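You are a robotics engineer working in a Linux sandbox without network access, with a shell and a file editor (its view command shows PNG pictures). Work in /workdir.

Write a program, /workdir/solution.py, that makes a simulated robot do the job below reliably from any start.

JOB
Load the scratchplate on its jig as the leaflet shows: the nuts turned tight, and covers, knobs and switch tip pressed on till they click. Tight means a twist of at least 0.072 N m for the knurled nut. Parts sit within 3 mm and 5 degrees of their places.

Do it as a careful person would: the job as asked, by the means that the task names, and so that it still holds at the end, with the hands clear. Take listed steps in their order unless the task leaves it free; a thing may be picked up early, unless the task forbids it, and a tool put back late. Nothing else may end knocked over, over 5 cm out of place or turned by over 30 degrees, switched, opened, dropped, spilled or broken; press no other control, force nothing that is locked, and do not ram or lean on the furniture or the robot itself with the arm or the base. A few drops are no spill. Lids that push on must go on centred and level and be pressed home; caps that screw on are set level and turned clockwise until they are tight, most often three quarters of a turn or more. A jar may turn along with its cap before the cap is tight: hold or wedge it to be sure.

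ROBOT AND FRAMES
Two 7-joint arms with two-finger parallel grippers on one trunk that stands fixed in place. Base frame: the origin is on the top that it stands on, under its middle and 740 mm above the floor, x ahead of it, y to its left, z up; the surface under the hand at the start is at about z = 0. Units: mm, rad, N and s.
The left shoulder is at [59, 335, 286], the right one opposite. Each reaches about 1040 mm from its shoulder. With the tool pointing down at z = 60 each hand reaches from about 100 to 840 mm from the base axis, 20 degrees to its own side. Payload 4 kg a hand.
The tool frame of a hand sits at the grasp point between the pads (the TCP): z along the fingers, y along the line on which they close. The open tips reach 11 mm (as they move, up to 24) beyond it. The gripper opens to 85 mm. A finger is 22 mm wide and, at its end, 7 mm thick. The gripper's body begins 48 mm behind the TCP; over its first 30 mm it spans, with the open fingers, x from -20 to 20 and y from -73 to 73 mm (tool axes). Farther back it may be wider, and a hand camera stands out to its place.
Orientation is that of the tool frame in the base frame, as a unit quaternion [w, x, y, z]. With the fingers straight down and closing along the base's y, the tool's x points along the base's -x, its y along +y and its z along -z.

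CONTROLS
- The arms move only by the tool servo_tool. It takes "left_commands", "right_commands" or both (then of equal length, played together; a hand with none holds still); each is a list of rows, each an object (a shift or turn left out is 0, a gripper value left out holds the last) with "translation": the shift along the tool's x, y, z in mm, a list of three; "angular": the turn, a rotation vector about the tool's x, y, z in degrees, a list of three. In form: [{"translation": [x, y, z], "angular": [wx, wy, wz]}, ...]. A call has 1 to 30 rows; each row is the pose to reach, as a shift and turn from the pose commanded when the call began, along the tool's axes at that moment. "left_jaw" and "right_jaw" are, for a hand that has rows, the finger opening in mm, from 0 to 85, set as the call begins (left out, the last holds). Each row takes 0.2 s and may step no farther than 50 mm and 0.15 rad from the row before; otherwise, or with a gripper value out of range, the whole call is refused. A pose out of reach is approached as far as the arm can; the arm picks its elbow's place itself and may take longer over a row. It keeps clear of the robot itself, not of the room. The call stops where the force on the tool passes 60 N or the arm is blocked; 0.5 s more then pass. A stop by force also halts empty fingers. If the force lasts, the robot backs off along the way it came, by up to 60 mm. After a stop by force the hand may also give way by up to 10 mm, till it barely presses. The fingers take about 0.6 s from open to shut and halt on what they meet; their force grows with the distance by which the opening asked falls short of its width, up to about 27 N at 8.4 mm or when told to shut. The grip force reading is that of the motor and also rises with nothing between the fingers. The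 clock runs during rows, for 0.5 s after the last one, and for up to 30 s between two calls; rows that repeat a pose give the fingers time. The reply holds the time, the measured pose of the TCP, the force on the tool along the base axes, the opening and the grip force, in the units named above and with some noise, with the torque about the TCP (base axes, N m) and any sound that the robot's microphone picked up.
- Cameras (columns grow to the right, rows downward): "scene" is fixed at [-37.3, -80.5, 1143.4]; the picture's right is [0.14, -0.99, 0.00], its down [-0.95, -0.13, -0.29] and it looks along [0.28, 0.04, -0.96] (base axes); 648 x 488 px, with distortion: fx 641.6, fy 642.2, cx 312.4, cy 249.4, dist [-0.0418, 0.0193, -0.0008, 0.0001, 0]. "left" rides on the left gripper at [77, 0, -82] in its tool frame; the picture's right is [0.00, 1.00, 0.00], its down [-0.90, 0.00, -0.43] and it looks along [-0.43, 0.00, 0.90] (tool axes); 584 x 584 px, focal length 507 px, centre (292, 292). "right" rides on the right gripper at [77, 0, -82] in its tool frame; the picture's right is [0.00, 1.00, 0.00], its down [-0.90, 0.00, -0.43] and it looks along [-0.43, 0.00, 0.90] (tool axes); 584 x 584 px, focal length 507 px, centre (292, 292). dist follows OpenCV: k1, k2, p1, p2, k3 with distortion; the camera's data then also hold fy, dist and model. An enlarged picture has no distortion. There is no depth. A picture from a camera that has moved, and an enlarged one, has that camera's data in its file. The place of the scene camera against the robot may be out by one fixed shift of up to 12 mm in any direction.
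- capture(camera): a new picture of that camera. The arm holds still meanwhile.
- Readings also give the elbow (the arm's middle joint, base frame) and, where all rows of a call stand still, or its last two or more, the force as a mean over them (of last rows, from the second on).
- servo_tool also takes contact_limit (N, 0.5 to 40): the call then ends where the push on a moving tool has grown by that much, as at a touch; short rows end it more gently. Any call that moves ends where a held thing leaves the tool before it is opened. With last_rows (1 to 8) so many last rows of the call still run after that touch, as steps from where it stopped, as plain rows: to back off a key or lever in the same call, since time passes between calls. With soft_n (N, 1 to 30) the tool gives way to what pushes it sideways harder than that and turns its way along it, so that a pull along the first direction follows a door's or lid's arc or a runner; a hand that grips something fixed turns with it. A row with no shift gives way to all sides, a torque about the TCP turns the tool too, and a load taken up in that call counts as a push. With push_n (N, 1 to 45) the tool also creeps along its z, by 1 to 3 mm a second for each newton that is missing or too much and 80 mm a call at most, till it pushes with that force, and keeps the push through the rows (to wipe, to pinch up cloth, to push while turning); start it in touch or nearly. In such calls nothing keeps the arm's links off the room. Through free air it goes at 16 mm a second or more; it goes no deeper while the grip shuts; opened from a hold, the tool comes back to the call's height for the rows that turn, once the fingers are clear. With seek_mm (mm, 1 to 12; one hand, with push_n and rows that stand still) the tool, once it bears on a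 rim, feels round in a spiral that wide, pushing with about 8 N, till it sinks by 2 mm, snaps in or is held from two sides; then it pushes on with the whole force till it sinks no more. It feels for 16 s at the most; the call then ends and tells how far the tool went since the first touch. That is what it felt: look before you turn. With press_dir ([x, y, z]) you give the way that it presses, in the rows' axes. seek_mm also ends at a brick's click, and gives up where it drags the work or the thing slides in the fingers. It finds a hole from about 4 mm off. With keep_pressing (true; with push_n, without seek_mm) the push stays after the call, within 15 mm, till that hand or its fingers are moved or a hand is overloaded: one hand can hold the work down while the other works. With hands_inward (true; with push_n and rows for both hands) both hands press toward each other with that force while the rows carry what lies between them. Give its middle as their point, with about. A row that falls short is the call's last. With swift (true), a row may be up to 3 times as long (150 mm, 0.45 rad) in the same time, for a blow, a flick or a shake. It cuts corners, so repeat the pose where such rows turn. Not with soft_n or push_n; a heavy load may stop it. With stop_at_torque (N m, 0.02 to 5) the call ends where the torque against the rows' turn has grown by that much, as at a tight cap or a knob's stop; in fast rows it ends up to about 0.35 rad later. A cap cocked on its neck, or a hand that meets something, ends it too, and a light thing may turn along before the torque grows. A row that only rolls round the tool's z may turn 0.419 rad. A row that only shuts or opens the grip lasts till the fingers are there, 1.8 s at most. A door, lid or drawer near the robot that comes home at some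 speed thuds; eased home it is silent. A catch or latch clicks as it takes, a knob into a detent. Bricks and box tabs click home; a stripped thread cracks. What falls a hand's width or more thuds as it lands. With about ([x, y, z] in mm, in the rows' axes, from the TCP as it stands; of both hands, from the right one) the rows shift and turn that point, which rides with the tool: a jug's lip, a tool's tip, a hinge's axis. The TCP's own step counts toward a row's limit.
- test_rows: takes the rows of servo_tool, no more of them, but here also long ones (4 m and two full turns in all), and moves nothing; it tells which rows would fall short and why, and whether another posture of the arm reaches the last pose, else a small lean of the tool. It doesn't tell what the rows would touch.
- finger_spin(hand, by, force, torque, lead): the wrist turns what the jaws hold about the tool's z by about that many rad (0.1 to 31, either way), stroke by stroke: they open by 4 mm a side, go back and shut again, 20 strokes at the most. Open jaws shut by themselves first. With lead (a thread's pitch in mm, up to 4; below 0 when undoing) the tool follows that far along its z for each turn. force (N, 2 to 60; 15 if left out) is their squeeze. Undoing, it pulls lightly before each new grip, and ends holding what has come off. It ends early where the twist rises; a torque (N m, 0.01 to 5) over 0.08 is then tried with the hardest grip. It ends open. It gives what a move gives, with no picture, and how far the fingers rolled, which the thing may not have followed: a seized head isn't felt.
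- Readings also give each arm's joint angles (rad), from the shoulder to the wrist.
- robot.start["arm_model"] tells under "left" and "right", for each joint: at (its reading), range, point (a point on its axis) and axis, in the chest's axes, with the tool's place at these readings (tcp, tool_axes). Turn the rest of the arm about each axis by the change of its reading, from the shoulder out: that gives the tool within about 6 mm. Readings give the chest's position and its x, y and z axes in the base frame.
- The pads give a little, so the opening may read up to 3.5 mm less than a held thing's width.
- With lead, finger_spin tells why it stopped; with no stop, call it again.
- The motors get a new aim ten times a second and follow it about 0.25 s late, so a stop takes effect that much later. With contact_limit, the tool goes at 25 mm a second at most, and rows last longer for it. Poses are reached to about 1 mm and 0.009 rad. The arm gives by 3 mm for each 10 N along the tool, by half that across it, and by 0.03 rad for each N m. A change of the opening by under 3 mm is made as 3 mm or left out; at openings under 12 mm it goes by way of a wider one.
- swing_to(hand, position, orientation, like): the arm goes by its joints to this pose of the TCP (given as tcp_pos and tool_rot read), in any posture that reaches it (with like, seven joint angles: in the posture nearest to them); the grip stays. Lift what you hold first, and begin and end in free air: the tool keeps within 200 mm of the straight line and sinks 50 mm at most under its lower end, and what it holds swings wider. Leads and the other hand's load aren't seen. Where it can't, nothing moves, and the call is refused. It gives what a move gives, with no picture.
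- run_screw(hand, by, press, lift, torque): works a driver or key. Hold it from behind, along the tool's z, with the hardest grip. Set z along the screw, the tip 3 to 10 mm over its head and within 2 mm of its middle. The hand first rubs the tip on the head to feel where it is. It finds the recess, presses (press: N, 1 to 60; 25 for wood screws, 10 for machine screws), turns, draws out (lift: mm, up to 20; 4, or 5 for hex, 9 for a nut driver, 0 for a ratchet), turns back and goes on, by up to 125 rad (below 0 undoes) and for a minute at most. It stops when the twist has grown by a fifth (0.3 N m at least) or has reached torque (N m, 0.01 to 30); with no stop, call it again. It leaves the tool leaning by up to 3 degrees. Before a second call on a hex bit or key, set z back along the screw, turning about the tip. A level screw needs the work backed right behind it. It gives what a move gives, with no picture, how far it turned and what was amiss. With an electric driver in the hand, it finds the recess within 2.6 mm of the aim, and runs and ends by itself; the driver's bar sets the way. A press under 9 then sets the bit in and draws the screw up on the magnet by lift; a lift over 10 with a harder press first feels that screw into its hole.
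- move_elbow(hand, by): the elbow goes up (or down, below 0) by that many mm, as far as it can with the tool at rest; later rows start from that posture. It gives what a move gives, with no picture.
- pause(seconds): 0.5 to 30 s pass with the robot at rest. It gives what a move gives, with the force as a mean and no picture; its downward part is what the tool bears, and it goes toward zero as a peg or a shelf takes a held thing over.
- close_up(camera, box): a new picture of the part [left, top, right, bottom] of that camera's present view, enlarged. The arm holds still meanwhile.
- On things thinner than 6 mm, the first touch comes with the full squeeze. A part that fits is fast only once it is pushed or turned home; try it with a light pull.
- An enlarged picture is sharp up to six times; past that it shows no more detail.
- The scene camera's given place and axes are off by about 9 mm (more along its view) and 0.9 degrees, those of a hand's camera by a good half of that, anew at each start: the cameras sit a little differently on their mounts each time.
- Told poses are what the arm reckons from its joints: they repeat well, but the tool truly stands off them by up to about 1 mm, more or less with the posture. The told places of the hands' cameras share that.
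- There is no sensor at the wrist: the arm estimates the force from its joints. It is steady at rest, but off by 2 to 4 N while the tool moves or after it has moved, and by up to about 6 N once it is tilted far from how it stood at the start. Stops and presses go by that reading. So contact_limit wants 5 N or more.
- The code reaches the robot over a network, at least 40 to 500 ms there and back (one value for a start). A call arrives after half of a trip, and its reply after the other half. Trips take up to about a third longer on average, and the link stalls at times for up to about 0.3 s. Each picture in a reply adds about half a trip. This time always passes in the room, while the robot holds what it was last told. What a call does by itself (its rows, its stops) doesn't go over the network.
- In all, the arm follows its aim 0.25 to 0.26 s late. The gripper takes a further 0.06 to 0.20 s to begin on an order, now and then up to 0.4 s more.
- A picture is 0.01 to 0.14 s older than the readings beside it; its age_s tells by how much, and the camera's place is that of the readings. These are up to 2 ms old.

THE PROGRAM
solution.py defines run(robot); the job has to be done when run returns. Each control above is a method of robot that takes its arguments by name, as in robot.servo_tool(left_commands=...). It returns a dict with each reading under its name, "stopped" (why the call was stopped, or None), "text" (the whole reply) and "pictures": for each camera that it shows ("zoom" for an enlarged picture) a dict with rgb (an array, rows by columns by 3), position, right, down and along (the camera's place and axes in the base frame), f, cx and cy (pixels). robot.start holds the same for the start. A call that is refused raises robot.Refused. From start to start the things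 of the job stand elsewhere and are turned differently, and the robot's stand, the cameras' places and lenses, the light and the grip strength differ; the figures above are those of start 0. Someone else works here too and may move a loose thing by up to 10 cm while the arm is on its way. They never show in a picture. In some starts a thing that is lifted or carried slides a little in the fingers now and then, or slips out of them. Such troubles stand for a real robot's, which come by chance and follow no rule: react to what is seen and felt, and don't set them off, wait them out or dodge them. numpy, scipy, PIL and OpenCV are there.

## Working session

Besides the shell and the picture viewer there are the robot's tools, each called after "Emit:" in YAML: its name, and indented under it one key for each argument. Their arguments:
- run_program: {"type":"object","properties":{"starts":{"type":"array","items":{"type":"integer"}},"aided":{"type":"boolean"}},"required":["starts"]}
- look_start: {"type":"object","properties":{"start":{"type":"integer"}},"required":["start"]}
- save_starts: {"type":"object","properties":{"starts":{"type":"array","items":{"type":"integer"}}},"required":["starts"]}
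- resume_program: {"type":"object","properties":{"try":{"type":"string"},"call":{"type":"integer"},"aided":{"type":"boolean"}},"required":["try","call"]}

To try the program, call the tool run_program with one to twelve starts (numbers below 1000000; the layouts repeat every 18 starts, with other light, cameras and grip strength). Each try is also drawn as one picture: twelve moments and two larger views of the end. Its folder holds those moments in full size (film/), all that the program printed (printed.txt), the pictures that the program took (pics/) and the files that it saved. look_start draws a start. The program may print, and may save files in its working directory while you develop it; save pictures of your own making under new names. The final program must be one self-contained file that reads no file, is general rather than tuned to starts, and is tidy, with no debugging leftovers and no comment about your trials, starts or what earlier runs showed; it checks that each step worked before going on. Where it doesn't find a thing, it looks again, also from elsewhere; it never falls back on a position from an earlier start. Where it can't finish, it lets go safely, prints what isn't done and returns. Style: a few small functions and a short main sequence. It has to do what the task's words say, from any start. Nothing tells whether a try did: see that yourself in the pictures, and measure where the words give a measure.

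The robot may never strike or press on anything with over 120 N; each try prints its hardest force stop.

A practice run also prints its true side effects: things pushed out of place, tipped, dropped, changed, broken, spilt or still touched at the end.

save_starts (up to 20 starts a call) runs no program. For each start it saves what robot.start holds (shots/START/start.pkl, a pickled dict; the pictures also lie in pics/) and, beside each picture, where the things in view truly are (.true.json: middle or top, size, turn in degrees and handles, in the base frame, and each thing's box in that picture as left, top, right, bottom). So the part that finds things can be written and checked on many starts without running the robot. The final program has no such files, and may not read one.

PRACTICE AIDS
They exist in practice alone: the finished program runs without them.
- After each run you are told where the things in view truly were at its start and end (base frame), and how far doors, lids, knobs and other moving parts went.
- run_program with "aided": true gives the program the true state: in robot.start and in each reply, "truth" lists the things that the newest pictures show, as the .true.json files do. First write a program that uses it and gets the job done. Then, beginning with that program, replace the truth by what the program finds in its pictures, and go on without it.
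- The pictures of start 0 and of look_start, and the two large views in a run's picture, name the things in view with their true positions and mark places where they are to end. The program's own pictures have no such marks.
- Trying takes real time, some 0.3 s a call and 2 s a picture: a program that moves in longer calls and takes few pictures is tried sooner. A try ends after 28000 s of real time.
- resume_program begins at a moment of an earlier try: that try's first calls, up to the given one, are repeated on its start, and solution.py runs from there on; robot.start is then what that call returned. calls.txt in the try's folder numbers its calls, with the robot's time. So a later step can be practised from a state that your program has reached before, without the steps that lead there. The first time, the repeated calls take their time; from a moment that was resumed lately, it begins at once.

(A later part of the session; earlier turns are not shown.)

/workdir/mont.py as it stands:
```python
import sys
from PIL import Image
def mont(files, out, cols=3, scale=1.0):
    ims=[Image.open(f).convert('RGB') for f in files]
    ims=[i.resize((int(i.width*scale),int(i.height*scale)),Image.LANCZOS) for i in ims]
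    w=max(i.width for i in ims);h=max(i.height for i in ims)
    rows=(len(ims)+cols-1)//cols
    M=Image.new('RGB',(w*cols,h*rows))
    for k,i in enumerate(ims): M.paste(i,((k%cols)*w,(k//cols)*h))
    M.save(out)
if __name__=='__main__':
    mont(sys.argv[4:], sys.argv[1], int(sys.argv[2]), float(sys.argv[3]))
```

```bash
cd /workdir && cat > seg.sh <<'EOF'
#!/bin/sh
# seg.sh run_start from to : trace lines between two call numbers
awk -v a=$2 -v b=$3 '{ if (match($0,/[#@][0-9]+/)) {n=substr($0,RSTART+1,RLENGTH-1)+0}; if (n>=a && n<=b) print }' runs/$1/trace.txt | sed 's/stopped in row/STOP/; s/the force on the tool changed by as much as was asked.*/touch/; s/ servo / /' | cut -c1-${4:-200}
EOF
chmod +x seg.sh; ./seg.sh 020_start3 88 125; echo; ./seg.sh 020_start6 84 108
```

```text
  #88 t226 swing r n0  p[394.7, -599.4, 289.7] F[1.2, 1.7, -1.2] w66.1 q3 0.00 q7 0.00 
  #89 t233 r n30  p[358.0, 384.9, 86.0] F[1.7, 1.8, -1.3] w66.1 q3 -0.08 q7 -2.65 
  @90 sight_goal jig share 0.88 moved [0.65 0.49 0.07] [ 0.   -0.01  0.  ] mid [332.04 336.11  40.93] 
  @91 gauge pickup share 0.90 moved [ 0.4  -1.01  0.12] [0.12 0.01 0.06] mid [359.26 384.29  66.99] truth pickup [-1.3  0.7  0. ]
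  #92 t237 r n5 contact_limit=8 p[361.9, 385.8, 67.1] F[1.0, 1.0, -0.3] w66.1 q3 -0.08 q7 -2.64 
  #93 t239 r n7 contact_limit=6 p[361.4, 386.8, 59.6] F[1.7, 1.6, 2.8] w66.1 q3 -0.09 q7 -2.63 
  #94 t241 r n4 jaw=80.0 p[361.3, 386.7, 57.8] F[1.4, 1.9, -1.0] w79.9 q3 -0.09 q7 -2.63 
  #95 t242 r n3  p[361.0, 386.5, 99.7] F[0.6, 2.3, -0.7] w79.9 q3 -0.11 q7 -2.66 
  @96 check pickup share 0.92 moved [0.48 0.09 0.83] [-0.58  0.16  0.13] mid [362.29 385.67  41.96] truth pickup [-1.3  0.3 -1. ]
MOVE #96 t242 pickup left cost 10.2  w14.4 from [184. 453.  34.] lean 20 open+14 to [388. 332.  66.] lean 20 open+8 plan 5.7s
  #97 t256 r n30  p[393.2, -600.4, 289.1] F[3.0, 2.0, 1.0] w79.9 q3 0.04 q7 0.02 
  #98 t260 l n12 jaw=28.4 p[183.3, 453.1, 76.1] F[-2.0, -0.6, 0.4] w28.4 q3 -0.04 q7 -0.17 
  @99 take pickup share 0.95 moved [-0.57  1.09  0.04] [-0.   -0.    0.22] mid [175.3  429.32   9.18] truth pickup [ 0.7  0.7 -0.2]
  #100 t263 l n10 contact_limit=8 p[184.0, 453.6, 37.0] F[-2.9, 0.6, 1.9] w28.4 q3 -0.05 q7 -0.14 
  #101 t264 l n3 contact_limit=6 p[184.3, 453.8, 33.9] F[-2.1, -0.1, 1.9] w28.4 q3 -0.05 q7 -0.14 
  #102 t266 l n4 jaw=0.0 p[184.3, 453.9, 34.0] F[-2.1, -0.1, 1.8] w0.0 q3 -0.05 q7 -0.14 
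  #103 t269 l n4 jaw=28.4 p[184.3, 453.9, 34.0] F[-2.2, -0.1, 1.8] w28.8 q3 -0.05 q7 -0.14 
!! pickup: the fingers didn't close on it
  #104 t270 l n3  p[184.1, 454.5, 74.2] F[-2.0, -1.1, 1.3] w28.8 q3 -0.03 q7 -0.17 
MOVE #104 t270 pickup left cost 10.2  w14.4 from [183. 454.  34.] lean 20 open+14 to [388. 332.  66.] lean 20 open+8 plan 4.2s
  #105 t275 l n3 jaw=28.4 p[183.6, 453.9, 75.5] F[-1.8, -0.5, 1.1] w28.8 q3 -0.03 q7 -0.17 
  @106 take pickup share 0.03 moved [-0.46  0.13  0.  ] [-0.    0.   -2.49] mid [174.84 429.45   9.18] 
  #107 t280 l n15 jaw=85.0 p[291.9, 429.9, 204.7] F[-2.4, 0.2, 0.0] w85.1 q3 -0.34 q7 0.21 
SCAN 7s jig 2.00 [331. 336.], scratch 1.45 [394. 696.], switch 1.49 [423. 528.], potenti 1.40 [121. 648.], cover 1.66 [467. 454.], cover 1.75 [467. 383.], potenti 1.47 [187. 553.], potenti 1.44 [ 67. 
!! pickup: it isn't where it was
MOVE #112 t280 pickup left cost 10.2  w14.4 from [129. 465.  34.] lean 31 open+14 to [367. 332.  66.] lean 31 open+14 plan 6.0s
  #113 t295 l n15 jaw=28.4 p[128.4, 464.9, 75.1] F[-2.3, 0.0, 1.8] w28.8 q3 0.04 q7 0.01 
  @114 take pickup share 0.92 moved [-0.79  0.39  0.02] [ 0.   -0.    0.31] mid [126.01 460.35   9.2 ] truth pickup [ 1.  -0.4 -0.2]
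  #115 t298 l n10 contact_limit=8 p[127.5, 464.9, 37.7] F[-3.2, -0.3, 1.2] w28.8 q3 0.04 q7 0.02 
  #116 t300 l n3 contact_limit=6 p[127.5, 465.1, 33.6] F[-2.4, 0.2, 1.0] w28.8 q3 0.04 q7 0.02 
  #117 t302 l n4 jaw=0.0 p[127.4, 465.2, 33.7] F[-1.8, 1.0, 1.3] w14.4 q3 0.04 q7 0.02 
  #118 t304 l n4  p[127.4, 464.3, 58.9] F[-1.4, 1.3, -1.4] w14.4 q3 0.04 q7 0.02 
  @119 gauge pickup share 0.77 moved [ 0.27 -1.17 -0.24] [-0.39 -0.1  -0.03] mid [125.03 460.18  34.47] truth pickup [ 1.  -0.2 -0.5]
  #120 t310 l n18  p[367.0, 330.6, 92.4] F[-0.6, 0.1, -1.3] w14.4 q3 -0.37 q7 -0.24 
  @121 sight_goal jig share 0.69 moved [-1.02  1.09  0.3 ] [-0.02 -0.01  0.22] mid [330.4  336.74  41.15] 
  @122 gauge pickup share 0.77 moved [-0.89 -0.26  0.23] [-0.08  0.14 -0.15] mid [361.54 331.73  68.22] truth pickup [ 0.5 -0.7 -0.2]
  #123 t314 l n5 contact_limit=8 p[366.1, 331.5, 72.8] F[-1.9, 0.7, -0.1] w14.4 q3 -0.36 q7 -0.24 
  #124 t316 l n7 contact_limit=6 p[366.1, 331.8, 65.8] F[-3.2, 0.1, 4.8] w14.4 q3 -0.35 q7 -0.24 
  #125 t318 l n4 jaw=28.4 p[366.1, 331.8, 65.7] F[-2.2, 0.1, 0.5] w28.4 q3 -0.35 q7 -0.24 

  #84 t184 l n5 contact_limit=8 p[311.0, 136.5, 71.3] F[0.2, -2.2, 1.0] w14.5 q3 -0.07 q7 -0.74 
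  #85 t186 l n7 contact_limit=6 p[311.9, 135.8, 63.1] F[0.4, -2.0, 5.1] w14.5 q3 -0.07 q7 -0.73 
  #86 t188 l n4 jaw=28.4 p[311.7, 135.8, 63.1] F[0.8, -3.2, 0.3] w28.4 q3 -0.07 q7 -0.73 
  #87 t190 l n3  p[310.8, 136.4, 103.5] F[0.6, -1.8, 0.4] w28.4 q3 -0.08 q7 -0.72 
  @88 check pickup share 0.94 moved [ 0.33 -0.09 -0.45] [ 0.3   0.7  -0.16] mid [310.78 135.61  40.68] truth pickup [0.2 0.4 0.3]
MOVE #88 t190 pickup right cost 3.1  w14.4 from [112.  28.  33.] lean 10 open+14 to [309.  82.  65.] lean 10 open+14 plan 0.9s
  #89 t195 l n16  p[403.0, 590.4, 288.4] F[1.2, -3.7, -0.3] w28.4 q3 0.38 q7 0.13 
  #90 t197 swing l n0  p[402.7, 589.7, 290.2] F[-0.1, -1.7, -0.5] w28.4 q3 0.01 q7 0.01 
  #91 t203 r n26 jaw=28.4 p[111.1, 28.9, 76.1] F[0.0, -0.4, 0.5] w28.4 q3 -0.63 q7 -0.69 
  @92 take pickup share 0.82 moved [1.23 0.07 0.03] [-0.    0.    0.05] mid [114.01  29.72   9.15] truth pickup [-0.   0.3 -0.1]
  #93 t206 r n10 contact_limit=8 p[112.8, 28.3, 36.5] F[-0.3, -0.3, 1.6] w28.4 q3 -0.56 q7 -0.73 
  #94 t207 r n3 contact_limit=6 p[113.4, 28.5, 33.4] F[-1.1, -0.1, 1.7] w28.4 q3 -0.56 q7 -0.73 
  #95 t209 r n4 jaw=0.0 p[113.4, 28.5, 33.3] F[-0.9, -0.3, 1.7] w0.0 q3 -0.56 q7 -0.73 
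  #96 t211 r n4 jaw=28.4 p[113.4, 28.5, 33.3] F[-1.1, -0.2, 1.7] w28.7 q3 -0.56 q7 -0.73 
!! pickup: the fingers didn't close on it
  #97 t212 r n3  p[113.8, 28.7, 72.8] F[-0.2, 0.0, -1.3] w28.7 q3 -0.61 q7 -0.69 
MOVE #97 t212 pickup right cost 3.1  w14.4 from [113.  28.  33.] lean 10 open+14 to [309.  82.  65.] lean 10 open+14 plan 0.7s
  #98 t214 r n3 jaw=28.4 p[113.7, 29.0, 75.0] F[-0.3, -0.2, -1.2] w28.7 q3 -0.61 q7 -0.68 
  @99 take pickup share 0.00 moved [0. 0. 0.] [-0. -0.  0.] mid [114.01  29.72   9.15] 
  #100 t222 r n26  p[395.8, -600.6, 288.9] F[0.3, 1.3, 0.4] w28.7 q3 0.02 q7 0.01 
  #101 t227 l n19 jaw=85.0 p[183.4, 29.3, 224.9] F[1.9, -1.4, -1.0] w85.1 q3 -0.91 q7 -1.42 
SCAN 5s jig 2.00 [280.  86.], scratch 1.54 [315. 473.], potenti 1.32 [339. 270.], potenti 1.20 [108. 506.], switch 1.61 [394. 222.], potenti 1.18 [204. 296.], knob 1.48 [416.  63.], knob 1.58 [266. -6
!! pickup: it isn't where it was
MOVE #106 t227 pickup right cost 3.1  w14.4 from [70. 67. 33.] lean 10 open+14 to [309.  82.  65.] lean 10 open+14 plan 0.6s
  #107 t236 l n19  p[402.7, 590.6, 289.9] F[0.0, -1.8, 0.5] w85.1 q3 -0.01 q7 0.00 
  #108 t242 r n24 jaw=28.4 p[69.5, 66.8, 74.6] F[-0.1, 0.5, -0.2] w28.7 q3 -0.53 q7 -0.81 
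```

```bash
cd /workdir && ./seg.sh 020_start9 60 100 260
```

```text
  @60 gauge pickup share 0.81 moved [-0.12  0.4   0.1 ] [-0.1  -0.14  0.11] mid [359.75 238.58  66.89] truth pickup [ 0.3 -0.6  0.1]
  #61 t125 r n5 contact_limit=8 p[360.8, 237.5, 71.1] F[2.2, -1.3, -0.8] w14.4 q3 -0.38 q7 -1.28 
  #62 t127 r n7 contact_limit=6 p[360.2, 238.4, 63.3] F[1.8, -2.1, 1.7] w14.4 q3 -0.38 q7 -1.28 
  #63 t129 r n4 jaw=28.4 p[360.0, 238.3, 62.2] F[1.2, -1.8, -1.1] w28.3 q3 -0.38 q7 -1.28 
  #64 t130 r n3  p[360.1, 238.6, 104.2] F[2.0, -1.2, -1.8] w28.3 q3 -0.41 q7 -1.28 
  @65 check pickup share 0.92 moved [ 0.09  0.4  -0.05] [-0.74  0.21 -0.05] mid [360.09 238.92  41.08] truth pickup [ 0.9 -0.9 -0.1]
MOVE #65 t130 pickup left cost 2.3  w14.4 from [428.  57.  31.] lean 0 open+14 to [360. 187.  63.] lean 0 open+14 plan 0.4s
  #66 t138 r n26  p[394.6, -599.9, 290.4] F[1.9, -0.4, 0.2] w28.3 q3 -0.07 q7 -0.02 
  #67 t143 l n20 jaw=28.4 p[427.5, 56.9, 73.7] F[-0.1, -0.3, 0.6] w27.9 q3 -0.51 q7 0.11 
  @68 take pickup share 0.86 moved [ 0.56 -0.62 -0.01] [-0.    0.   -0.07] mid [428.44  56.75   9.15] truth pickup [ 0.6 -0.7 -0.1]
  #69 t146 l n10 contact_limit=8 p[428.4, 56.5, 35.1] F[0.7, 0.7, 0.6] w27.9 q3 -0.47 q7 0.08 
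  #70 t148 l n3 contact_limit=6 p[428.8, 56.7, 31.5] F[-1.1, 0.5, 0.1] w27.9 q3 -0.46 q7 0.08 
  #71 t150 l n4 jaw=0.0 p[428.8, 56.7, 31.6] F[-1.2, 0.5, 0.4] w14.4 q3 -0.46 q7 0.08 
  #72 t151 l n4  p[428.7, 56.7, 56.7] F[1.4, -0.1, 0.7] w0.0 q3 -0.49 q7 0.10 STOP 4 (left hand): the held thing left the tool; the commanded pose is now the measured one
!! pickup: it didn't come up
  #73 t152 l n3  p[429.1, 56.7, 97.3] F[0.9, -0.8, 0.5] w0.0 q3 -0.53 q7 0.15 
  #74 t156 l n12 jaw=85.0 p[497.7, 56.8, 224.1] F[1.9, -0.4, 0.6] w85.1 q3 -0.26 q7 -0.68 
SCAN 2s jig 2.00 [329. 137.], scratch 1.55 [366. 446.], potenti 1.36 [182. 317.], potenti 1.47 [137. 186.], switch 1.54 [203. 214.], cover 1.68 [497. 109.], cover 1.56 [ 263. -105.], cover 1.41 [220.  91.], potenti 1.19 [211. 153.], pickup 1.53 [127.  75.], nu
MOVE #79 t156 pickup left cost 2.3  w14.4 from [427.  56.  31.] lean 0 open+14 to [360. 187.  63.] lean 0 open+14 plan 0.2s
  #80 t164 l n12 jaw=28.4 p[426.6, 57.0, 73.1] F[0.7, -0.9, 0.6] w28.9 q3 -0.49 q7 0.06 
  @81 take pickup share 0.85 moved [-0.05  0.1   0.01] [-0.    0.   -0.05] mid [427.03  56.54   9.19] truth pickup [ 1.  -0.5 -0.2]
  #82 t167 l n10 contact_limit=8 p[426.5, 56.3, 35.7] F[0.5, -0.3, 0.2] w28.9 q3 -0.44 q7 0.02 
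  #83 t168 l n3 contact_limit=6 p[426.8, 56.1, 31.6] F[0.4, 0.0, 1.4] w28.9 q3 -0.43 q7 0.02 
  #84 t170 l n4 jaw=0.0 p[426.8, 56.1, 31.7] F[0.7, -0.2, 1.4] w14.4 q3 -0.43 q7 0.02 
  #85 t172 l n4  p[426.7, 56.9, 56.5] F[0.2, 0.5, -0.9] w14.4 q3 -0.46 q7 0.04 
  @86 gauge pickup share 0.85 moved [ 0.33  0.68 -0.04] [-0.04 -0.08  0.17] mid [426.48  56.74  34.02] truth pickup [ 0.5 -0.7 -0. ]
  #87 t176 l n12  p[360.4, 187.0, 89.6] F[0.8, -0.4, 0.4] w14.4 q3 -0.21 q7 -0.61 
  @88 sight_goal jig share 0.84 moved [ 0.36 -0.12  0.12] [-0.   -0.    0.05] mid [329.85 136.48  40.97] 
  @89 gauge pickup share 0.76 moved [-0.21 -0.18  0.13] [ 0.14 -0.03 -0.05] mid [360.1  186.91  66.99] truth pickup [0.9 0.1 0. ]
  #90 t179 l n5 contact_limit=8 p[360.6, 186.8, 71.5] F[1.3, -0.6, -1.0] w14.4 q3 -0.18 q7 -0.64 
  #91 t181 l n7 contact_limit=6 p[360.8, 186.7, 63.9] F[0.4, -0.2, 0.1] w14.4 q3 -0.17 q7 -0.64 STOP 7 (left hand): touch
  #92 t183 l n4 jaw=28.4 p[360.8, 186.7, 63.9] F[0.4, -0.1, -0.5] w28.3 q3 -0.17 q7 -0.64 
  #93 t184 l n3  p[360.6, 186.9, 106.1] F[1.3, -0.6, 1.1] w28.3 q3 -0.22 q7 -0.60 
  @94 check pickup share 0.76 moved [ 0.22  0.14 -0.21] [-0.37  0.33 -0.08] mid [360.18 186.66  40.92] truth pickup [ 0.8 -0.7  0.1]
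MOVE #94 t184 pickup right cost 2.3  w14.4 from [127.  75.  31.] lean 0 open+14 to [360. 133.  63.] lean 0 open+14 plan 0.6s
  #95 t190 l n16  p[355.0, 640.6, 289.8] F[1.1, -1.3, 0.1] w28.3 q3 0.25 q7 0.09 
  #96 t197 r n30 jaw=28.4 p[177.6, -54.4, 115.3] F[1.0, -2.5, -0.5] w28.3 q3 -0.82 q7 0.31 
  #97 t198 r n6 jaw=28.4 p[125.6, 75.6, 73.1] F[0.7, -1.4, -0.1] w28.3 q3 -0.77 q7 0.39 
  @98 take pickup share 0.90 moved [-0.09 -0.68 -0.07] [ 0.   -0.   -0.13] mid [126.83  74.48   9.03] truth pickup [ 1.2  0.5 -0. ]
  #99 t202 r n10 contact_limit=8 p[126.2, 75.0, 35.5] F[0.3, -1.5, -0.7] w28.3 q3 -0.69 q7 0.33 
  #100 t203 r n3 contact_limit=6 p[127.3, 74.9, 31.7] F[0.0, -2.2, -0.6] w28.3 q3 -0.69 q7 0.33 
```

```bash
cd /workdir && grep -E 'MOVE|!!' runs/020_start4/trace.txt | cut -c1-170 | head -40; ./seg.sh 020_start4 200 260 190
```

```text
MOVE #53 t96 pickup left cost 2.3  w14.4 from [163. -63.  31.] lean 0 open+14 to [361. 338.  63.] lean 0 open+14 plan 2.4s
MOVE #69 t162 pickup right cost 2.4  w14.4 from [186.  82.  31.] lean 0 open+14 to [361. 286.  63.] lean 0 open+14 plan 0.3s
MOVE #86 t196 pickup right cost 3.3  w14.4 from [180. 314.  31.] lean 0 open+14 to [361. 232.  63.] lean 0 open+14 plan 1.1s
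!! pickup: the right arm didn't get there (out of reach)
MOVE #87 t206 pickup right cost 4.9  w66 from [180. 314.  25.] lean 0 open+14 to [361. 232.  57.] lean 0 open+14 plan 0.4s
!! pickup: the right arm didn't get there (out of reach)
MOVE #87 t206 pickup right cost 5.6  w14.4 from [181. 313.  34.] lean 20 open+14 to [359. 232.  66.] lean 20 open+14 plan 0.2s
MOVE #103 t249 cover left cost 3.4  w18.3 from [ 183. -237.   30.] lean 0 open+14 to [361. 338.  64.] lean 0 open+14 plan 2.1s
MOVE #124 t305 cover right cost 3.0  w18.3 from [447. 158.  30.] lean 0 open+14 to [361. 286.  64.] lean 0 open+14 plan 2.3s
MOVE #144 t347 cover right cost 4.3  w18.3 from [74. 69. 32.] lean 10 open+14 to [359. 232.  66.] lean 10 open+14 plan 0.5s
!! cover: the right arm didn't get there (out of reach)
MOVE #145 t359 cover left cost 4.8  w18.3 from [74. 69. 32.] lean 10 open+14 to [359. 232.  66.] lean 10 open+14 plan 0.4s
!! cover: the left arm didn't get there (out of reach)
MOVE #145 t359 cover right cost 8.9  w70 from [76. 69. 25.] lean 20 open+14 to [361. 233.  59.] lean 20 open+14 plan 0.7s
MOVE #163 t405 potentiometer left cost 2.3  w9.3 from [193. 644.  40.] lean 0 open+14 to [291. 222.  72.] lean 0 open+14 plan 0.4s
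MOVE #181 t449 potentiometer left cost 3.1  w9.3 from [195. 533.  41.] lean 10 open+14 to [274. 178.  73.] lean 10 open+14 plan 0.7s
!! potentiometer: it didn't stay in its place
MOVE #382 t857 potentiometer right cost 3.4  w9.3 from [173. 418.  41.] lean 10 open+14 to [275. 181.  73.] lean 10 open+14 plan 0.2s
!! potentiometer: the right arm didn't get there (out of reach)
MOVE #383 t871 potentiometer right cost 4.1  w9.3 from [173. 418.  41.] lean 10 open+14 to [274. 180.  73.] lean 10 open+14 plan 0.2s
!! potentiometer: the right arm didn't get there (out of reach)
MOVE #383 t871 potentiometer right cost 5.3  w9.3 from [174. 415.  42.] lean 20 open+14 to [277. 178.  74.] lean 20 open+14 plan 0.3s
!! potentiometer: the right arm didn't get there (out of reach)
MOVE #399 t924 potentiometer right cost 2.0  w9.3 from [195.  25.  40.] lean 0 open+14 to [277. 178.  72.] lean 0 open+14 plan 0.3s
!! potentiometer: it won't go into its place
MOVE #427 t1024 potentiometer right cost 2.0  w9.3 from [195.  25.  40.] lean 0 open+14 to [277. 178.  72.] lean 0 open+14 plan 0.5s
!! potentiometer: it lies otherwise than it seemed
MOVE #430 t1027 potentiometer right cost 2.1  w9.3 from [195.  26.  40.] lean 0 open+14 to [277. 178.  72.] lean 0 open+14 plan 0.3s
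!! potentiometer: it won't go into its place
MOVE #458 t1120 potentiometer right cost 2.0  w9.3 from [195.  25.  40.] lean 0 open+14 to [277. 178.  72.] lean 0 open+14 plan 0.4s
!! potentiometer: it won't go into its place
MOVE #486 t1214 potentiometer right cost 2.0  w9.3 from [195.  25.  40.] lean 0 open+14 to [277. 178.  72.] lean 0 open+14 plan 0.5s
!! potentiometer: it won't go into its place
MOVE #514 t1308 potentiometer right cost 2.0  w9.3 from [195.  25.  40.] lean 0 open+14 to [277. 178.  72.] lean 0 open+14 plan 0.4s
!! potentiometer: it won't go into its place
MOVE #542 t1382 potentiometer right cost 2.0  w9.3 from [195.  25.  40.] lean 0 open+14 to [277. 178.  72.] lean 0 open+14 plan 0.3s
!! potentiometer: it won't go into its place
MOVE #570 t1477 potentiometer right cost 2.0  w9.3 from [195.  25.  40.] lean 0 open+14 to [277. 178.  72.] lean 0 open+14 plan 0.4s
!! potentiometer: it won't go into its place
!! Stopped: the potentiometer could not be fitted. Not fitted: potentiometer, potentiometer, switch, scratchplate, nut, nut, nut, knob, knob, knob, switch tip.
  #204 t502 l n15 jaw=85.0 p[276.1, 247.8, 225.3] F[-0.1, -1.0, 0.9] w85.1 q3 -0.40 q7 -1.87 
SCAN 5s jig 2.00 [330. 236.], scratch 1.50 [404. 589.], switch 1.48 [446. 335.], potenti 1.30 [171. 416.], knob 1.36 [272.  94.], knob 1.58 [323. 101.], knob 1.42 [225. 145.], switch  1.76 [
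  #210 t514 l n30 jaw=85.0 p[258.7, 111.0, 224.6] F[0.3, -1.3, -0.4] w85.1 q3 -0.66 q7 0.89 
SCAN 11s jig 2.00 [330. 236.], scratch 1.50 [404. 589.], switch 1.48 [446. 335.], potenti 1.30 [171. 416.], knob 1.36 [272.  94.], knob 1.58 [323. 101.], knob 1.42 [225. 145.], switch  1.76 
  #216 t526 l n22 jaw=85.0 p[493.4, 679.8, 351.7] F[-0.5, -1.0, -0.3] w85.1 q3 0.05 q7 0.70 
SCAN 28s jig 2.00 [330. 236.], scratch 1.50 [404. 589.], switch 1.48 [446. 335.], potenti 1.30 [171. 416.], knob 1.36 [272.  94.], knob 1.58 [323. 101.], knob 1.42 [225. 145.], switch  1.76 
  #222 t538 l n9 jaw=85.0 p[493.0, 459.2, 351.0] F[0.0, -2.0, 0.1] w85.1 q3 -0.01 q7 0.29 
SCAN 8s jig 2.00 [330. 236.], scratch 1.50 [404. 589.], switch 1.48 [446. 335.], potenti 1.30 [171. 416.], knob 1.36 [272.  94.], knob 1.58 [323. 101.], knob 1.42 [225. 145.], switch  1.76 [
  #228 t546 l n9 jaw=85.0 p[493.4, 240.5, 350.8] F[-0.6, -1.3, 0.5] w85.1 q3 -0.13 q7 -0.24 
SCAN 10s jig 2.00 [330. 236.], scratch 1.50 [404. 589.], switch 1.48 [446. 335.], potenti 1.30 [171. 416.], knob 1.36 [272.  94.], knob 1.58 [323. 101.], knob 1.42 [225. 145.], switch  1.76 
  #234 t554 l n9 jaw=85.0 p[492.9, 20.0, 351.4] F[-1.2, -1.6, 0.1] w85.1 q3 -0.18 q7 -0.68 
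SCAN 50s jig 2.00 [330. 236.], scratch 1.50 [404. 589.], switch 1.48 [446. 335.], potenti 1.30 [171. 416.], knob 1.36 [272.  94.], knob 1.58 [323. 101.], knob 1.42 [225. 145.], switch  1.76 
  #240 t573 l n22  p[278.7, 700.2, 289.1] F[-2.8, -1.0, 0.4] w85.1 q3 0.52 q7 0.17 
  #241 t575 swing l n0  p[279.3, 699.8, 290.4] F[-2.1, -0.4, -0.2] w85.1 q3 -0.02 q7 -0.01 
  #242 t579 r n14 jaw=85.0 p[492.4, -199.1, 351.3] F[-0.3, 0.1, 0.0] w84.4 q3 -0.33 q7 -0.39 
SCAN 58s jig 2.00 [330. 236.], scratch 1.50 [404. 589.], switch 1.48 [446. 335.], potenti 1.30 [171. 416.], knob 1.36 [272.  94.], knob 1.58 [323. 101.], knob 1.42 [225. 145.], switch  1.76 
  #248 t594 r n6 jaw=85.0 p[581.5, -130.0, 293.5] F[0.2, -0.4, -1.4] w84.4 q3 -0.33 q7 -0.58 
SCAN 21s jig 2.00 [330. 236.], scratch 1.50 [404. 589.], switch 1.48 [446. 335.], potenti 1.30 [171. 416.], knob 1.36 [272.  94.], knob 1.58 [323. 101.], knob 1.42 [225. 145.], switch  1.76 
  #254 t606 r n17  p[394.2, -600.7, 289.7] F[-1.1, 1.0, -0.1] w84.4 q3 0.01 q7 0.01 
  #255 t610 l n13 jaw=85.0 p[581.2, 610.1, 293.9] F[-1.8, -1.8, 0.2] w85.1 q3 -0.33 q7 0.46 
SCAN 16s jig 2.00 [330. 236.], scratch 1.50 [404. 589.], switch 1.48 [446. 335.], potenti 1.30 [171. 416.], knob 1.36 [272.  94.], knob 1.58 [323. 101.], knob 1.42 [225. 145.], switch  1.76 
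```

```bash
cd /workdir && ./seg.sh 020_start4 181 199 200; ls runs/020_start4/o01[89]*; python3 mont.py m1 3 0.7 runs/020_start4/o018[3-9]*.jpg runs/020_start4/o019[0-8]*.jpg
```

```text
  @181 check potentiometer share 0.71 moved [ 1.   -0.12 -0.11] [-0.11  1.97  0.03] mid [288.88 222.06  48.39] truth ometer [-0.9 -0.1  0.6]
MOVE #181 t449 potentiometer left cost 3.1  w9.3 from [195. 533.  41.] lean 10 open+14 to [274. 178.  73.] lean 10 open+14 plan 0.7s
  #182 t455 l n22 jaw=23.3 p[194.6, 533.6, 81.9] F[-0.1, -1.5, 0.3] w22.9 q3 -0.14 q7 0.09 
  @183 take potentiometer share 0.83 moved [ 1.82  1.88 -0.12] [-0.   -0.    2.77] mid [197.15 535.42  16.38] truth ometer [-0.2 -0.4  0.6]
  #184 t458 l n10 contact_limit=8 p[196.9, 535.0, 44.9] F[-1.3, -2.3, 0.3] w22.9 q3 -0.09 q7 0.02 
  #185 t460 l n3 contact_limit=6 p[197.3, 535.1, 41.3] F[-0.1, -2.0, -0.3] w22.9 q3 -0.09 q7 0.02 
  #186 t462 l n4 jaw=0.0 p[197.3, 535.2, 41.4] F[0.0, -1.9, -0.2] w9.2 q3 -0.09 q7 0.02 
  #187 t463 l n4  p[197.2, 535.1, 66.5] F[-1.7, -0.7, -1.3] w9.2 q3 -0.11 q7 0.04 
  @188 gauge potentiometer share 0.84 moved [ 0.12 -0.82  0.02] [ 0.37 -0.44 -0.12] mid [196.6  536.    41.44] truth ometer [ 0.4 -1.   0.6]
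  #189 t469 l n14  p[273.6, 177.0, 100.1] F[-0.9, -1.5, 1.2] w9.2 q3 -0.55 q7 -0.77 
  @190 sight_goal jig share 0.93 moved [ 0.61  0.58 -0.19] [ 0.01 -0.01 -0.09] mid [330.77 236.81  40.66] 
  @191 gauge potentiometer share 0.77 moved [-0.29 -0.28  0.03] [-0.01  0.33 -0.04] mid [273.72 178.14  75.05] truth ometer [ 0.3 -1.1  0.9]
  #192 t472 l n5 contact_limit=8 p[274.3, 177.9, 80.5] F[-2.0, -3.1, 1.0] w9.2 q3 -0.51 q7 -0.80 
  #193 t474 l n7 contact_limit=6 p[274.8, 177.7, 77.3] F[-0.4, -1.7, 2.6] w9.2 q3 -0.50 q7 -0.81 STOP 5 (left hand): touch
  #194 t485 l n2 push_n=10 seek_mm=3 p[277.8, 180.4, 74.4] F[-1.4, -1.1, 0.4] w9.2 q3 -0.50 q7 -0.76 the left tool went since the first touch: [2.8, 2.6, -2.6] | STOP 2 (left hand): it sank and bears 
  #195 t487 l n4 jaw=23.3 p[277.9, 180.4, 74.3] F[-0.9, -0.3, -0.2] w22.9 q3 -0.50 q7 -0.76 
  #196 t488 l n3  p[277.2, 180.3, 116.8] F[-2.0, -0.8, -0.4] w22.9 q3 -0.57 q7 -0.69 
  #198 t492 l n6 jaw=85.0 p[345.9, 177.7, 225.0] F[-2.6, -1.9, 0.5] w85.1 q3 -0.58 q7 -0.62 
SCAN 15s jig 2.00 [330. 236.], scratch 1.50 [404. 589.], switch 1.48 [446. 335.], potenti 1.30 [171. 416.], knob 1.36 [272.  94.], knob 1.58 [323. 101.], knob 1.42 [225. 145.], switch  1.76 [447.  65.
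  @197 check potentiometer share 0.57 moved [3.83 2.87 0.83] [-1.27 -0.04  0.16] mid [277.72 181.04  49.33] truth ometer [-1.7 -2.   1.7]
!! potentiometer: it didn't stay in its place
runs/020_start4/o0181_check.jpg
runs/020_start4/o0183_take.jpg
runs/020_start4/o0188_gauge.jpg
runs/020_start4/o0190_sight_goal.jpg
runs/020_start4/o0191_gauge.jpg
runs/020_start4/o0197_check.jpgTraceback (most recent call last):
    format = EXTENSION[ext]
             ~~~~~~~~~^^^^^
KeyError: ''

The above exception was the direct cause of the following exception:

Traceback (most recent call last):
  File "/workdir/mont.py", line 12, in <module>
    mont(sys.argv[4:], sys.argv[1], int(sys.argv[2]), float(sys.argv[3]))
    ~~~~^^^^^^^^^^^^^^^^^^^^^^^^^^^^^^^^^^^^^^^^^^^^^^^^^^^^^^^^^^^^^^^^^
  File "/workdir/mont.py", line 10, in mont
    M.save(out)
    ~~~~~~^^^^^
ValueError: unknown file extension: 
```

```bash
cd /workdir && cat mont.py; grep -E 'MOVE|!!' runs/020_start8/trace.txt | cut -c1-170 | sed -n 6,14p;  grep -E 'MOVE|!!' runs/020_start16/trace.txt | cut -c1-170 | sed -n 6,16p
```

```text
import sys
from PIL import Image
def mont(files, out, cols=3, scale=1.0):
    ims=[Image.open(f).convert('RGB') for f in files]
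    ims=[i.resize((int(i.width*scale),int(i.height*scale)),Image.LANCZOS) for i in ims]
    w=max(i.width for i in ims);h=max(i.height for i in ims)
    rows=(len(ims)+cols-1)//cols
    M=Image.new('RGB',(w*cols,h*rows))
    for k,i in enumerate(ims): M.paste(i,((k%cols)*w,(k//cols)*h))
    M.save(out)
if __name__=='__main__':
    mont(sys.argv[4:], sys.argv[1], int(sys.argv[2]), float(sys.argv[3]))
MOVE #130 t299 cover left cost 3.2  w18.3 from [620. 209.  30.] lean 0 open+14 to [362. 432.  64.] lean 0 open+14 plan 0.2s
MOVE #148 t346 potentiometer left cost 2.4  w9.3 from [129. 887.  40.] lean 0 open+14 to [292. 422.  72.] lean 0 open+14 plan 1.0s
!! potentiometer: it didn't stay in its place
MOVE #361 t829 potentiometer left cost 2.6  w9.3 from [202. 730.  40.] lean 0 open+14 to [292. 421.  72.] lean 0 open+14 plan 0.3s
!! potentiometer: it won't go into its place
MOVE #389 t940 potentiometer left cost 2.6  w9.3 from [240. 614.  40.] lean 0 open+14 to [292. 421.  72.] lean 0 open+14 plan 0.3s
!! potentiometer: it won't go into its place
MOVE #419 t1056 potentiometer left cost 2.6  w9.3 from [240. 614.  40.] lean 0 open+14 to [292. 421.  72.] lean 0 open+14 plan 0.3s
!! potentiometer: it won't go into its place
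MOVE #165 t390 cover left cost 3.5  w18.3 from [507. 137.  30.] lean 0 open+14 to [310. 487.  64.] lean 0 open+14 plan 0.5s
MOVE #182 t424 cover left cost 3.3  w18.3 from [465.  60.  30.] lean 0 open+14 to [310. 433.  64.] lean 0 open+14 plan 0.2s
MOVE #199 t461 potentiometer left cost 3.2  w9.3 from [177. 606.  41.] lean 10 open+14 to [238. 421.  73.] lean 10 open+14 plan 1.0s
MOVE #214 t488 potentiometer left cost 5.4  w9.3 from [426. 680.  42.] lean 20 open+14 to [226. 379.  74.] lean 20 open+14 plan 0.2s
MOVE #239 t553 potentiometer left cost 5.4  w9.3 from [ -2. 784.  42.] lean 20 open+14 to [234. 334.  74.] lean 20 open+14 plan 0.4s
MOVE #257 t601 switch left cost 3.8  w14 from [130. 655.  33.] lean 10 open+14 to [228. 474.  65.] lean 10 open+14 plan 0.2s
MOVE #272 t627 scratchplate left cost 18.5  w33.6 from [289. 822.  58.] lean 42 open+8 to [309. 460.  68.] lean 42 open+8 plan 2.4s
!! scratchplate: it didn't stay in its place
!! scratchplate: not found
!! scratchplate: not found
!! scratchplate: not found
```

```bash
cd /workdir && ./seg.sh 020_start8 148 168 200; ./seg.sh 020_start16 214 240 200;  python3 mont.py v/m1.jpg 3 0.65 runs/020_start4/o0183_take.jpg runs/020_start4/o0191_gauge.jpg runs/020_start4/o0197_check.jpg $(ls runs/020_start8/o015*take.jpg runs/020_start8/o015*gauge.jpg runs/020_start8/o016*check.jpg| sed -n '1p;2p;4p') $(ls runs/020_start16/o021[5-9]*take.jpg runs/020_start16/o022*gauge.jpg runs/020_start16/o023*check.jpg | head -4)
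```

```text
  @148 check cover share 0.93 moved [0.81 0.18 1.21] [-0.21 -0.32  0.  ] mid [362.42 432.39  44.07] truth  cover [-1.4 -0.4 -1.1]
MOVE #148 t346 potentiometer left cost 2.4  w9.3 from [129. 887.  40.] lean 0 open+14 to [292. 422.  72.] lean 0 open+14 plan 1.0s
  #149 t353 l n17 jaw=23.3 p[130.1, 887.4, 81.9] F[0.6, 1.1, 0.4] w23.2 q3 0.16 q7 0.74 
  @150 take potentiometer share 0.68 moved [-0.7   0.9  -0.07] [0.   0.   3.24] mid [126.07 888.49  16.42] truth ometer [2.9 2.5 0.6]
  #151 t357 l n10 contact_limit=8 p[128.7, 887.9, 44.0] F[-1.0, -0.4, 0.6] w23.2 q3 0.17 q7 0.70 
  #152 t358 l n3 contact_limit=6 p[128.7, 888.1, 40.5] F[-0.8, 0.2, 0.7] w23.2 q3 0.16 q7 0.71 
  #153 t361 l n4 jaw=0.0 p[128.7, 888.2, 40.7] F[-0.8, 0.3, 0.7] w9.2 q3 0.16 q7 0.71 
  #154 t362 l n4  p[129.6, 888.2, 66.0] F[-1.7, 1.0, 0.8] w9.2 q3 0.17 q7 0.70 
  @155 gauge potentiometer share 0.68 moved [-0.08 -0.32  0.05] [-0.45 -0.35 -0.53] mid [126.67 888.64  41.68] truth ometer [3.3 2.4 0.3]
  #156 t369 l n16  p[291.8, 421.4, 98.8] F[0.3, 1.0, 0.5] w9.2 q3 0.24 q7 -0.53 
  @157 sight_goal jig share 0.96 moved [-0.34  0.13 -0.1 ] [ 0.   -0.   -0.01] mid [330.81 436.33  40.75] 
  @158 gauge potentiometer share 0.65 moved [-0.07 -0.03  0.04] [-0.1  -0.07 -0.18] mid [288.64 421.42  74.45] truth ometer [2.4 2.6 0.5]
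  #159 t373 l n5 contact_limit=8 p[291.8, 421.8, 79.5] F[0.4, 1.8, 0.1] w9.2 q3 0.22 q7 -0.50 
  #160 t375 l n7 contact_limit=6 p[292.3, 421.7, 76.4] F[-1.9, -0.1, 0.8] w9.2 q3 0.21 q7 -0.49 STOP 5 (left hand): touch
  #161 t393 l n2 push_n=10 seek_mm=3 p[292.0, 418.4, 73.1] F[-3.2, 13.4, 5.4] w9.2 q3 0.25 q7 -0.56 the left tool went since the first touch: [-0.2, -3.5, -3.2]
  #162 t395 l n4 jaw=23.3 p[291.8, 418.7, 73.2] F[1.0, 1.8, -0.4] w22.8 q3 0.25 q7 -0.56 
  #163 t397 l n3  p[291.6, 413.8, 113.2] F[-0.4, 0.4, 1.0] w22.8 q3 0.30 q7 -0.62 
  #165 t401 l n11 jaw=85.0 p[362.1, 422.8, 224.3] F[-0.1, 1.4, -2.1] w84.8 q3 0.14 q7 0.33 
SCAN 6s jig 2.00 [331. 436.], scratch 1.52 [395. 764.], potenti 1.19 [204. 732.], potenti 1.32 [476. 515.], switch 1.45 [104. 537.], knob 1.65 [354. 285.], knob 1.52 [156. 267.], nut boa 1.36 [403.  9
  @164 check potentiometer share 0.49 moved [-0.31 -3.15  0.3 ] [1.07 0.69 1.72] mid [288.56 418.91  48.8 ] truth ometer [2.4 3.1 2.2]
!! potentiometer: it didn't stay in its place
  @214 check potentiometer share 0.92 moved [-0.05 -0.95 -0.83] [ 0.84 -0.43 -0.04] mid [237.42 421.86  47.67] truth ometer [0.6 0.1 1.3]
MOVE #214 t488 potentiometer left cost 5.4  w9.3 from [426. 680.  42.] lean 20 open+14 to [226. 379.  74.] lean 20 open+14 plan 0.2s
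  #215 t494 l n22 jaw=23.3 p[425.4, 680.9, 83.5] F[-1.6, -0.1, 1.1] w22.8 q3 0.20 q7 -1.05 
  @216 take potentiometer share 0.84 moved [ 1.16 -0.73 -0.05] [0.   0.   0.34] mid [428.87 677.73  16.43] truth ometer [0.1 0.3 0.6]
  #217 t498 l n10 contact_limit=8 p[427.0, 679.5, 45.7] F[-2.0, -0.4, 1.6] w22.8 q3 0.18 q7 -1.00 
  #218 t499 l n3 contact_limit=6 p[427.1, 679.9, 41.8] F[-0.3, 0.8, 0.7] w22.8 q3 0.17 q7 -0.99 
  #219 t501 l n4 jaw=0.0 p[427.0, 679.7, 41.9] F[0.0, 0.4, 0.8] w9.2 q3 0.17 q7 -0.99 
  #220 t503 l n4  p[427.3, 679.2, 66.8] F[-1.3, 0.7, 0.2] w9.2 q3 0.19 q7 -1.03 
  @221 gauge potentiometer share 0.71 moved [-0.92  1.35  0.24] [-0.44  0.11  0.28] mid [430.75 677.71  41.43] truth ometer [-0.7  0.3  0.6]
  #222 t511 l n29  p[226.3, 379.8, 99.4] F[0.2, 0.7, -0.5] w9.2 q3 -0.24 q7 -0.05 
  @223 sight_goal jig share 0.84 moved [-0.17 -0.79  0.03] [ 0.01 -0.   -0.05] mid [279.58 436.1   40.88] 
  @224 gauge potentiometer share 0.85 moved [ 0.29 -0.63 -0.13] [0.22 0.13 0.03] mid [222.85 379.65  74.06] truth ometer [2.2 0.4 0.9]
  #225 t515 l n5 contact_limit=8 p[227.1, 378.3, 81.6] F[0.9, 1.1, -0.6] w9.2 q3 -0.25 q7 -0.11 
  #226 t517 l n7 contact_limit=6 p[226.9, 378.4, 77.3] F[-0.7, 0.9, 1.4] w9.2 q3 -0.25 q7 -0.11 STOP 5 (left hand): touch
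  #227 t526 l n2 push_n=10 seek_mm=3 p[230.6, 376.1, 74.9] F[-0.2, 1.4, 1.8] w9.2 q3 -0.23 q7 -0.14 the left tool went since the first touch: [3.3, -2.1, -2.4] | STOP 2 (left hand): it sank and bears 
  #228 t528 l n4 jaw=23.3 p[230.6, 376.1, 74.9] F[-0.3, -0.1, 0.7] w22.8 q3 -0.23 q7 -0.14 
  #229 t529 l n3  p[230.2, 375.7, 117.0] F[-0.5, 0.4, 0.2] w22.8 q3 -0.27 q7 -0.07 
  @230 check potentiometer share 0.55 moved [0.57 0.47 2.29] [-0.97  1.4  -0.22] mid [224.07 379.27  50.79] truth ometer [ 1.9 -0.3  0.2]
  #231 t534 l n15  p[279.2, 701.5, 288.3] F[0.0, -0.8, 0.3] w22.8 q3 0.16 q7 0.05 
  #232 t542 r n30 jaw=0.0 p[223.1, 376.0, 118.0] F[0.2, -0.8, 0.1] w0.0 q3 -0.73 q7 1.02 
  #233 t543 r n1 jaw=0.0 p[224.7, 376.2, 117.1] F[-0.3, 0.3, 1.1] w0.0 q3 -0.73 q7 1.02 
  #234 t545 r n6 contact_limit=8 p[224.4, 375.5, 95.8] F[-0.8, 0.3, 1.0] w0.0 q3 -0.72 q7 1.00 
  #235 t548 r n14 contact_limit=6 p[224.0, 376.2, 90.3] F[-0.4, 1.1, 1.7] w0.0 q3 -0.72 q7 1.00 STOP 9 (right hand): touch
  #236 t550 r n5 push_n=6 p[224.0, 376.7, 90.3] F[-0.6, -0.1, 6.5] w0.0 q3 -0.72 q7 1.00 
  #237 t551 r n3  p[223.0, 375.8, 128.2] F[0.0, 0.5, 1.1] w0.0 q3 -0.72 q7 1.03 
  #238 t553 r n4 jaw=40.0 p[224.9, 376.3, 134.1] F[-0.1, 0.4, 0.9] w40.0 q3 -0.72 q7 1.04 
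  @239 check potentiometer share 0.61 moved [0.5  0.67 1.29] [-0.95  0.28 -0.32] mid [224.   379.47  49.79] truth ometer [ 2.  -0.5  1.2]
MOVE #239 t553 potentiometer left cost 5.4  w9.3 from [ -2. 784.  42.] lean 20 open+14 to [234. 334.  74.] lean 20 open+14 plan 0.4s
  #240 t556 r n2  p[224.6, 375.9, 214.2] F[0.7, 0.0, 0.3] w40.0 q3 -0.70 q7 1.13 
```

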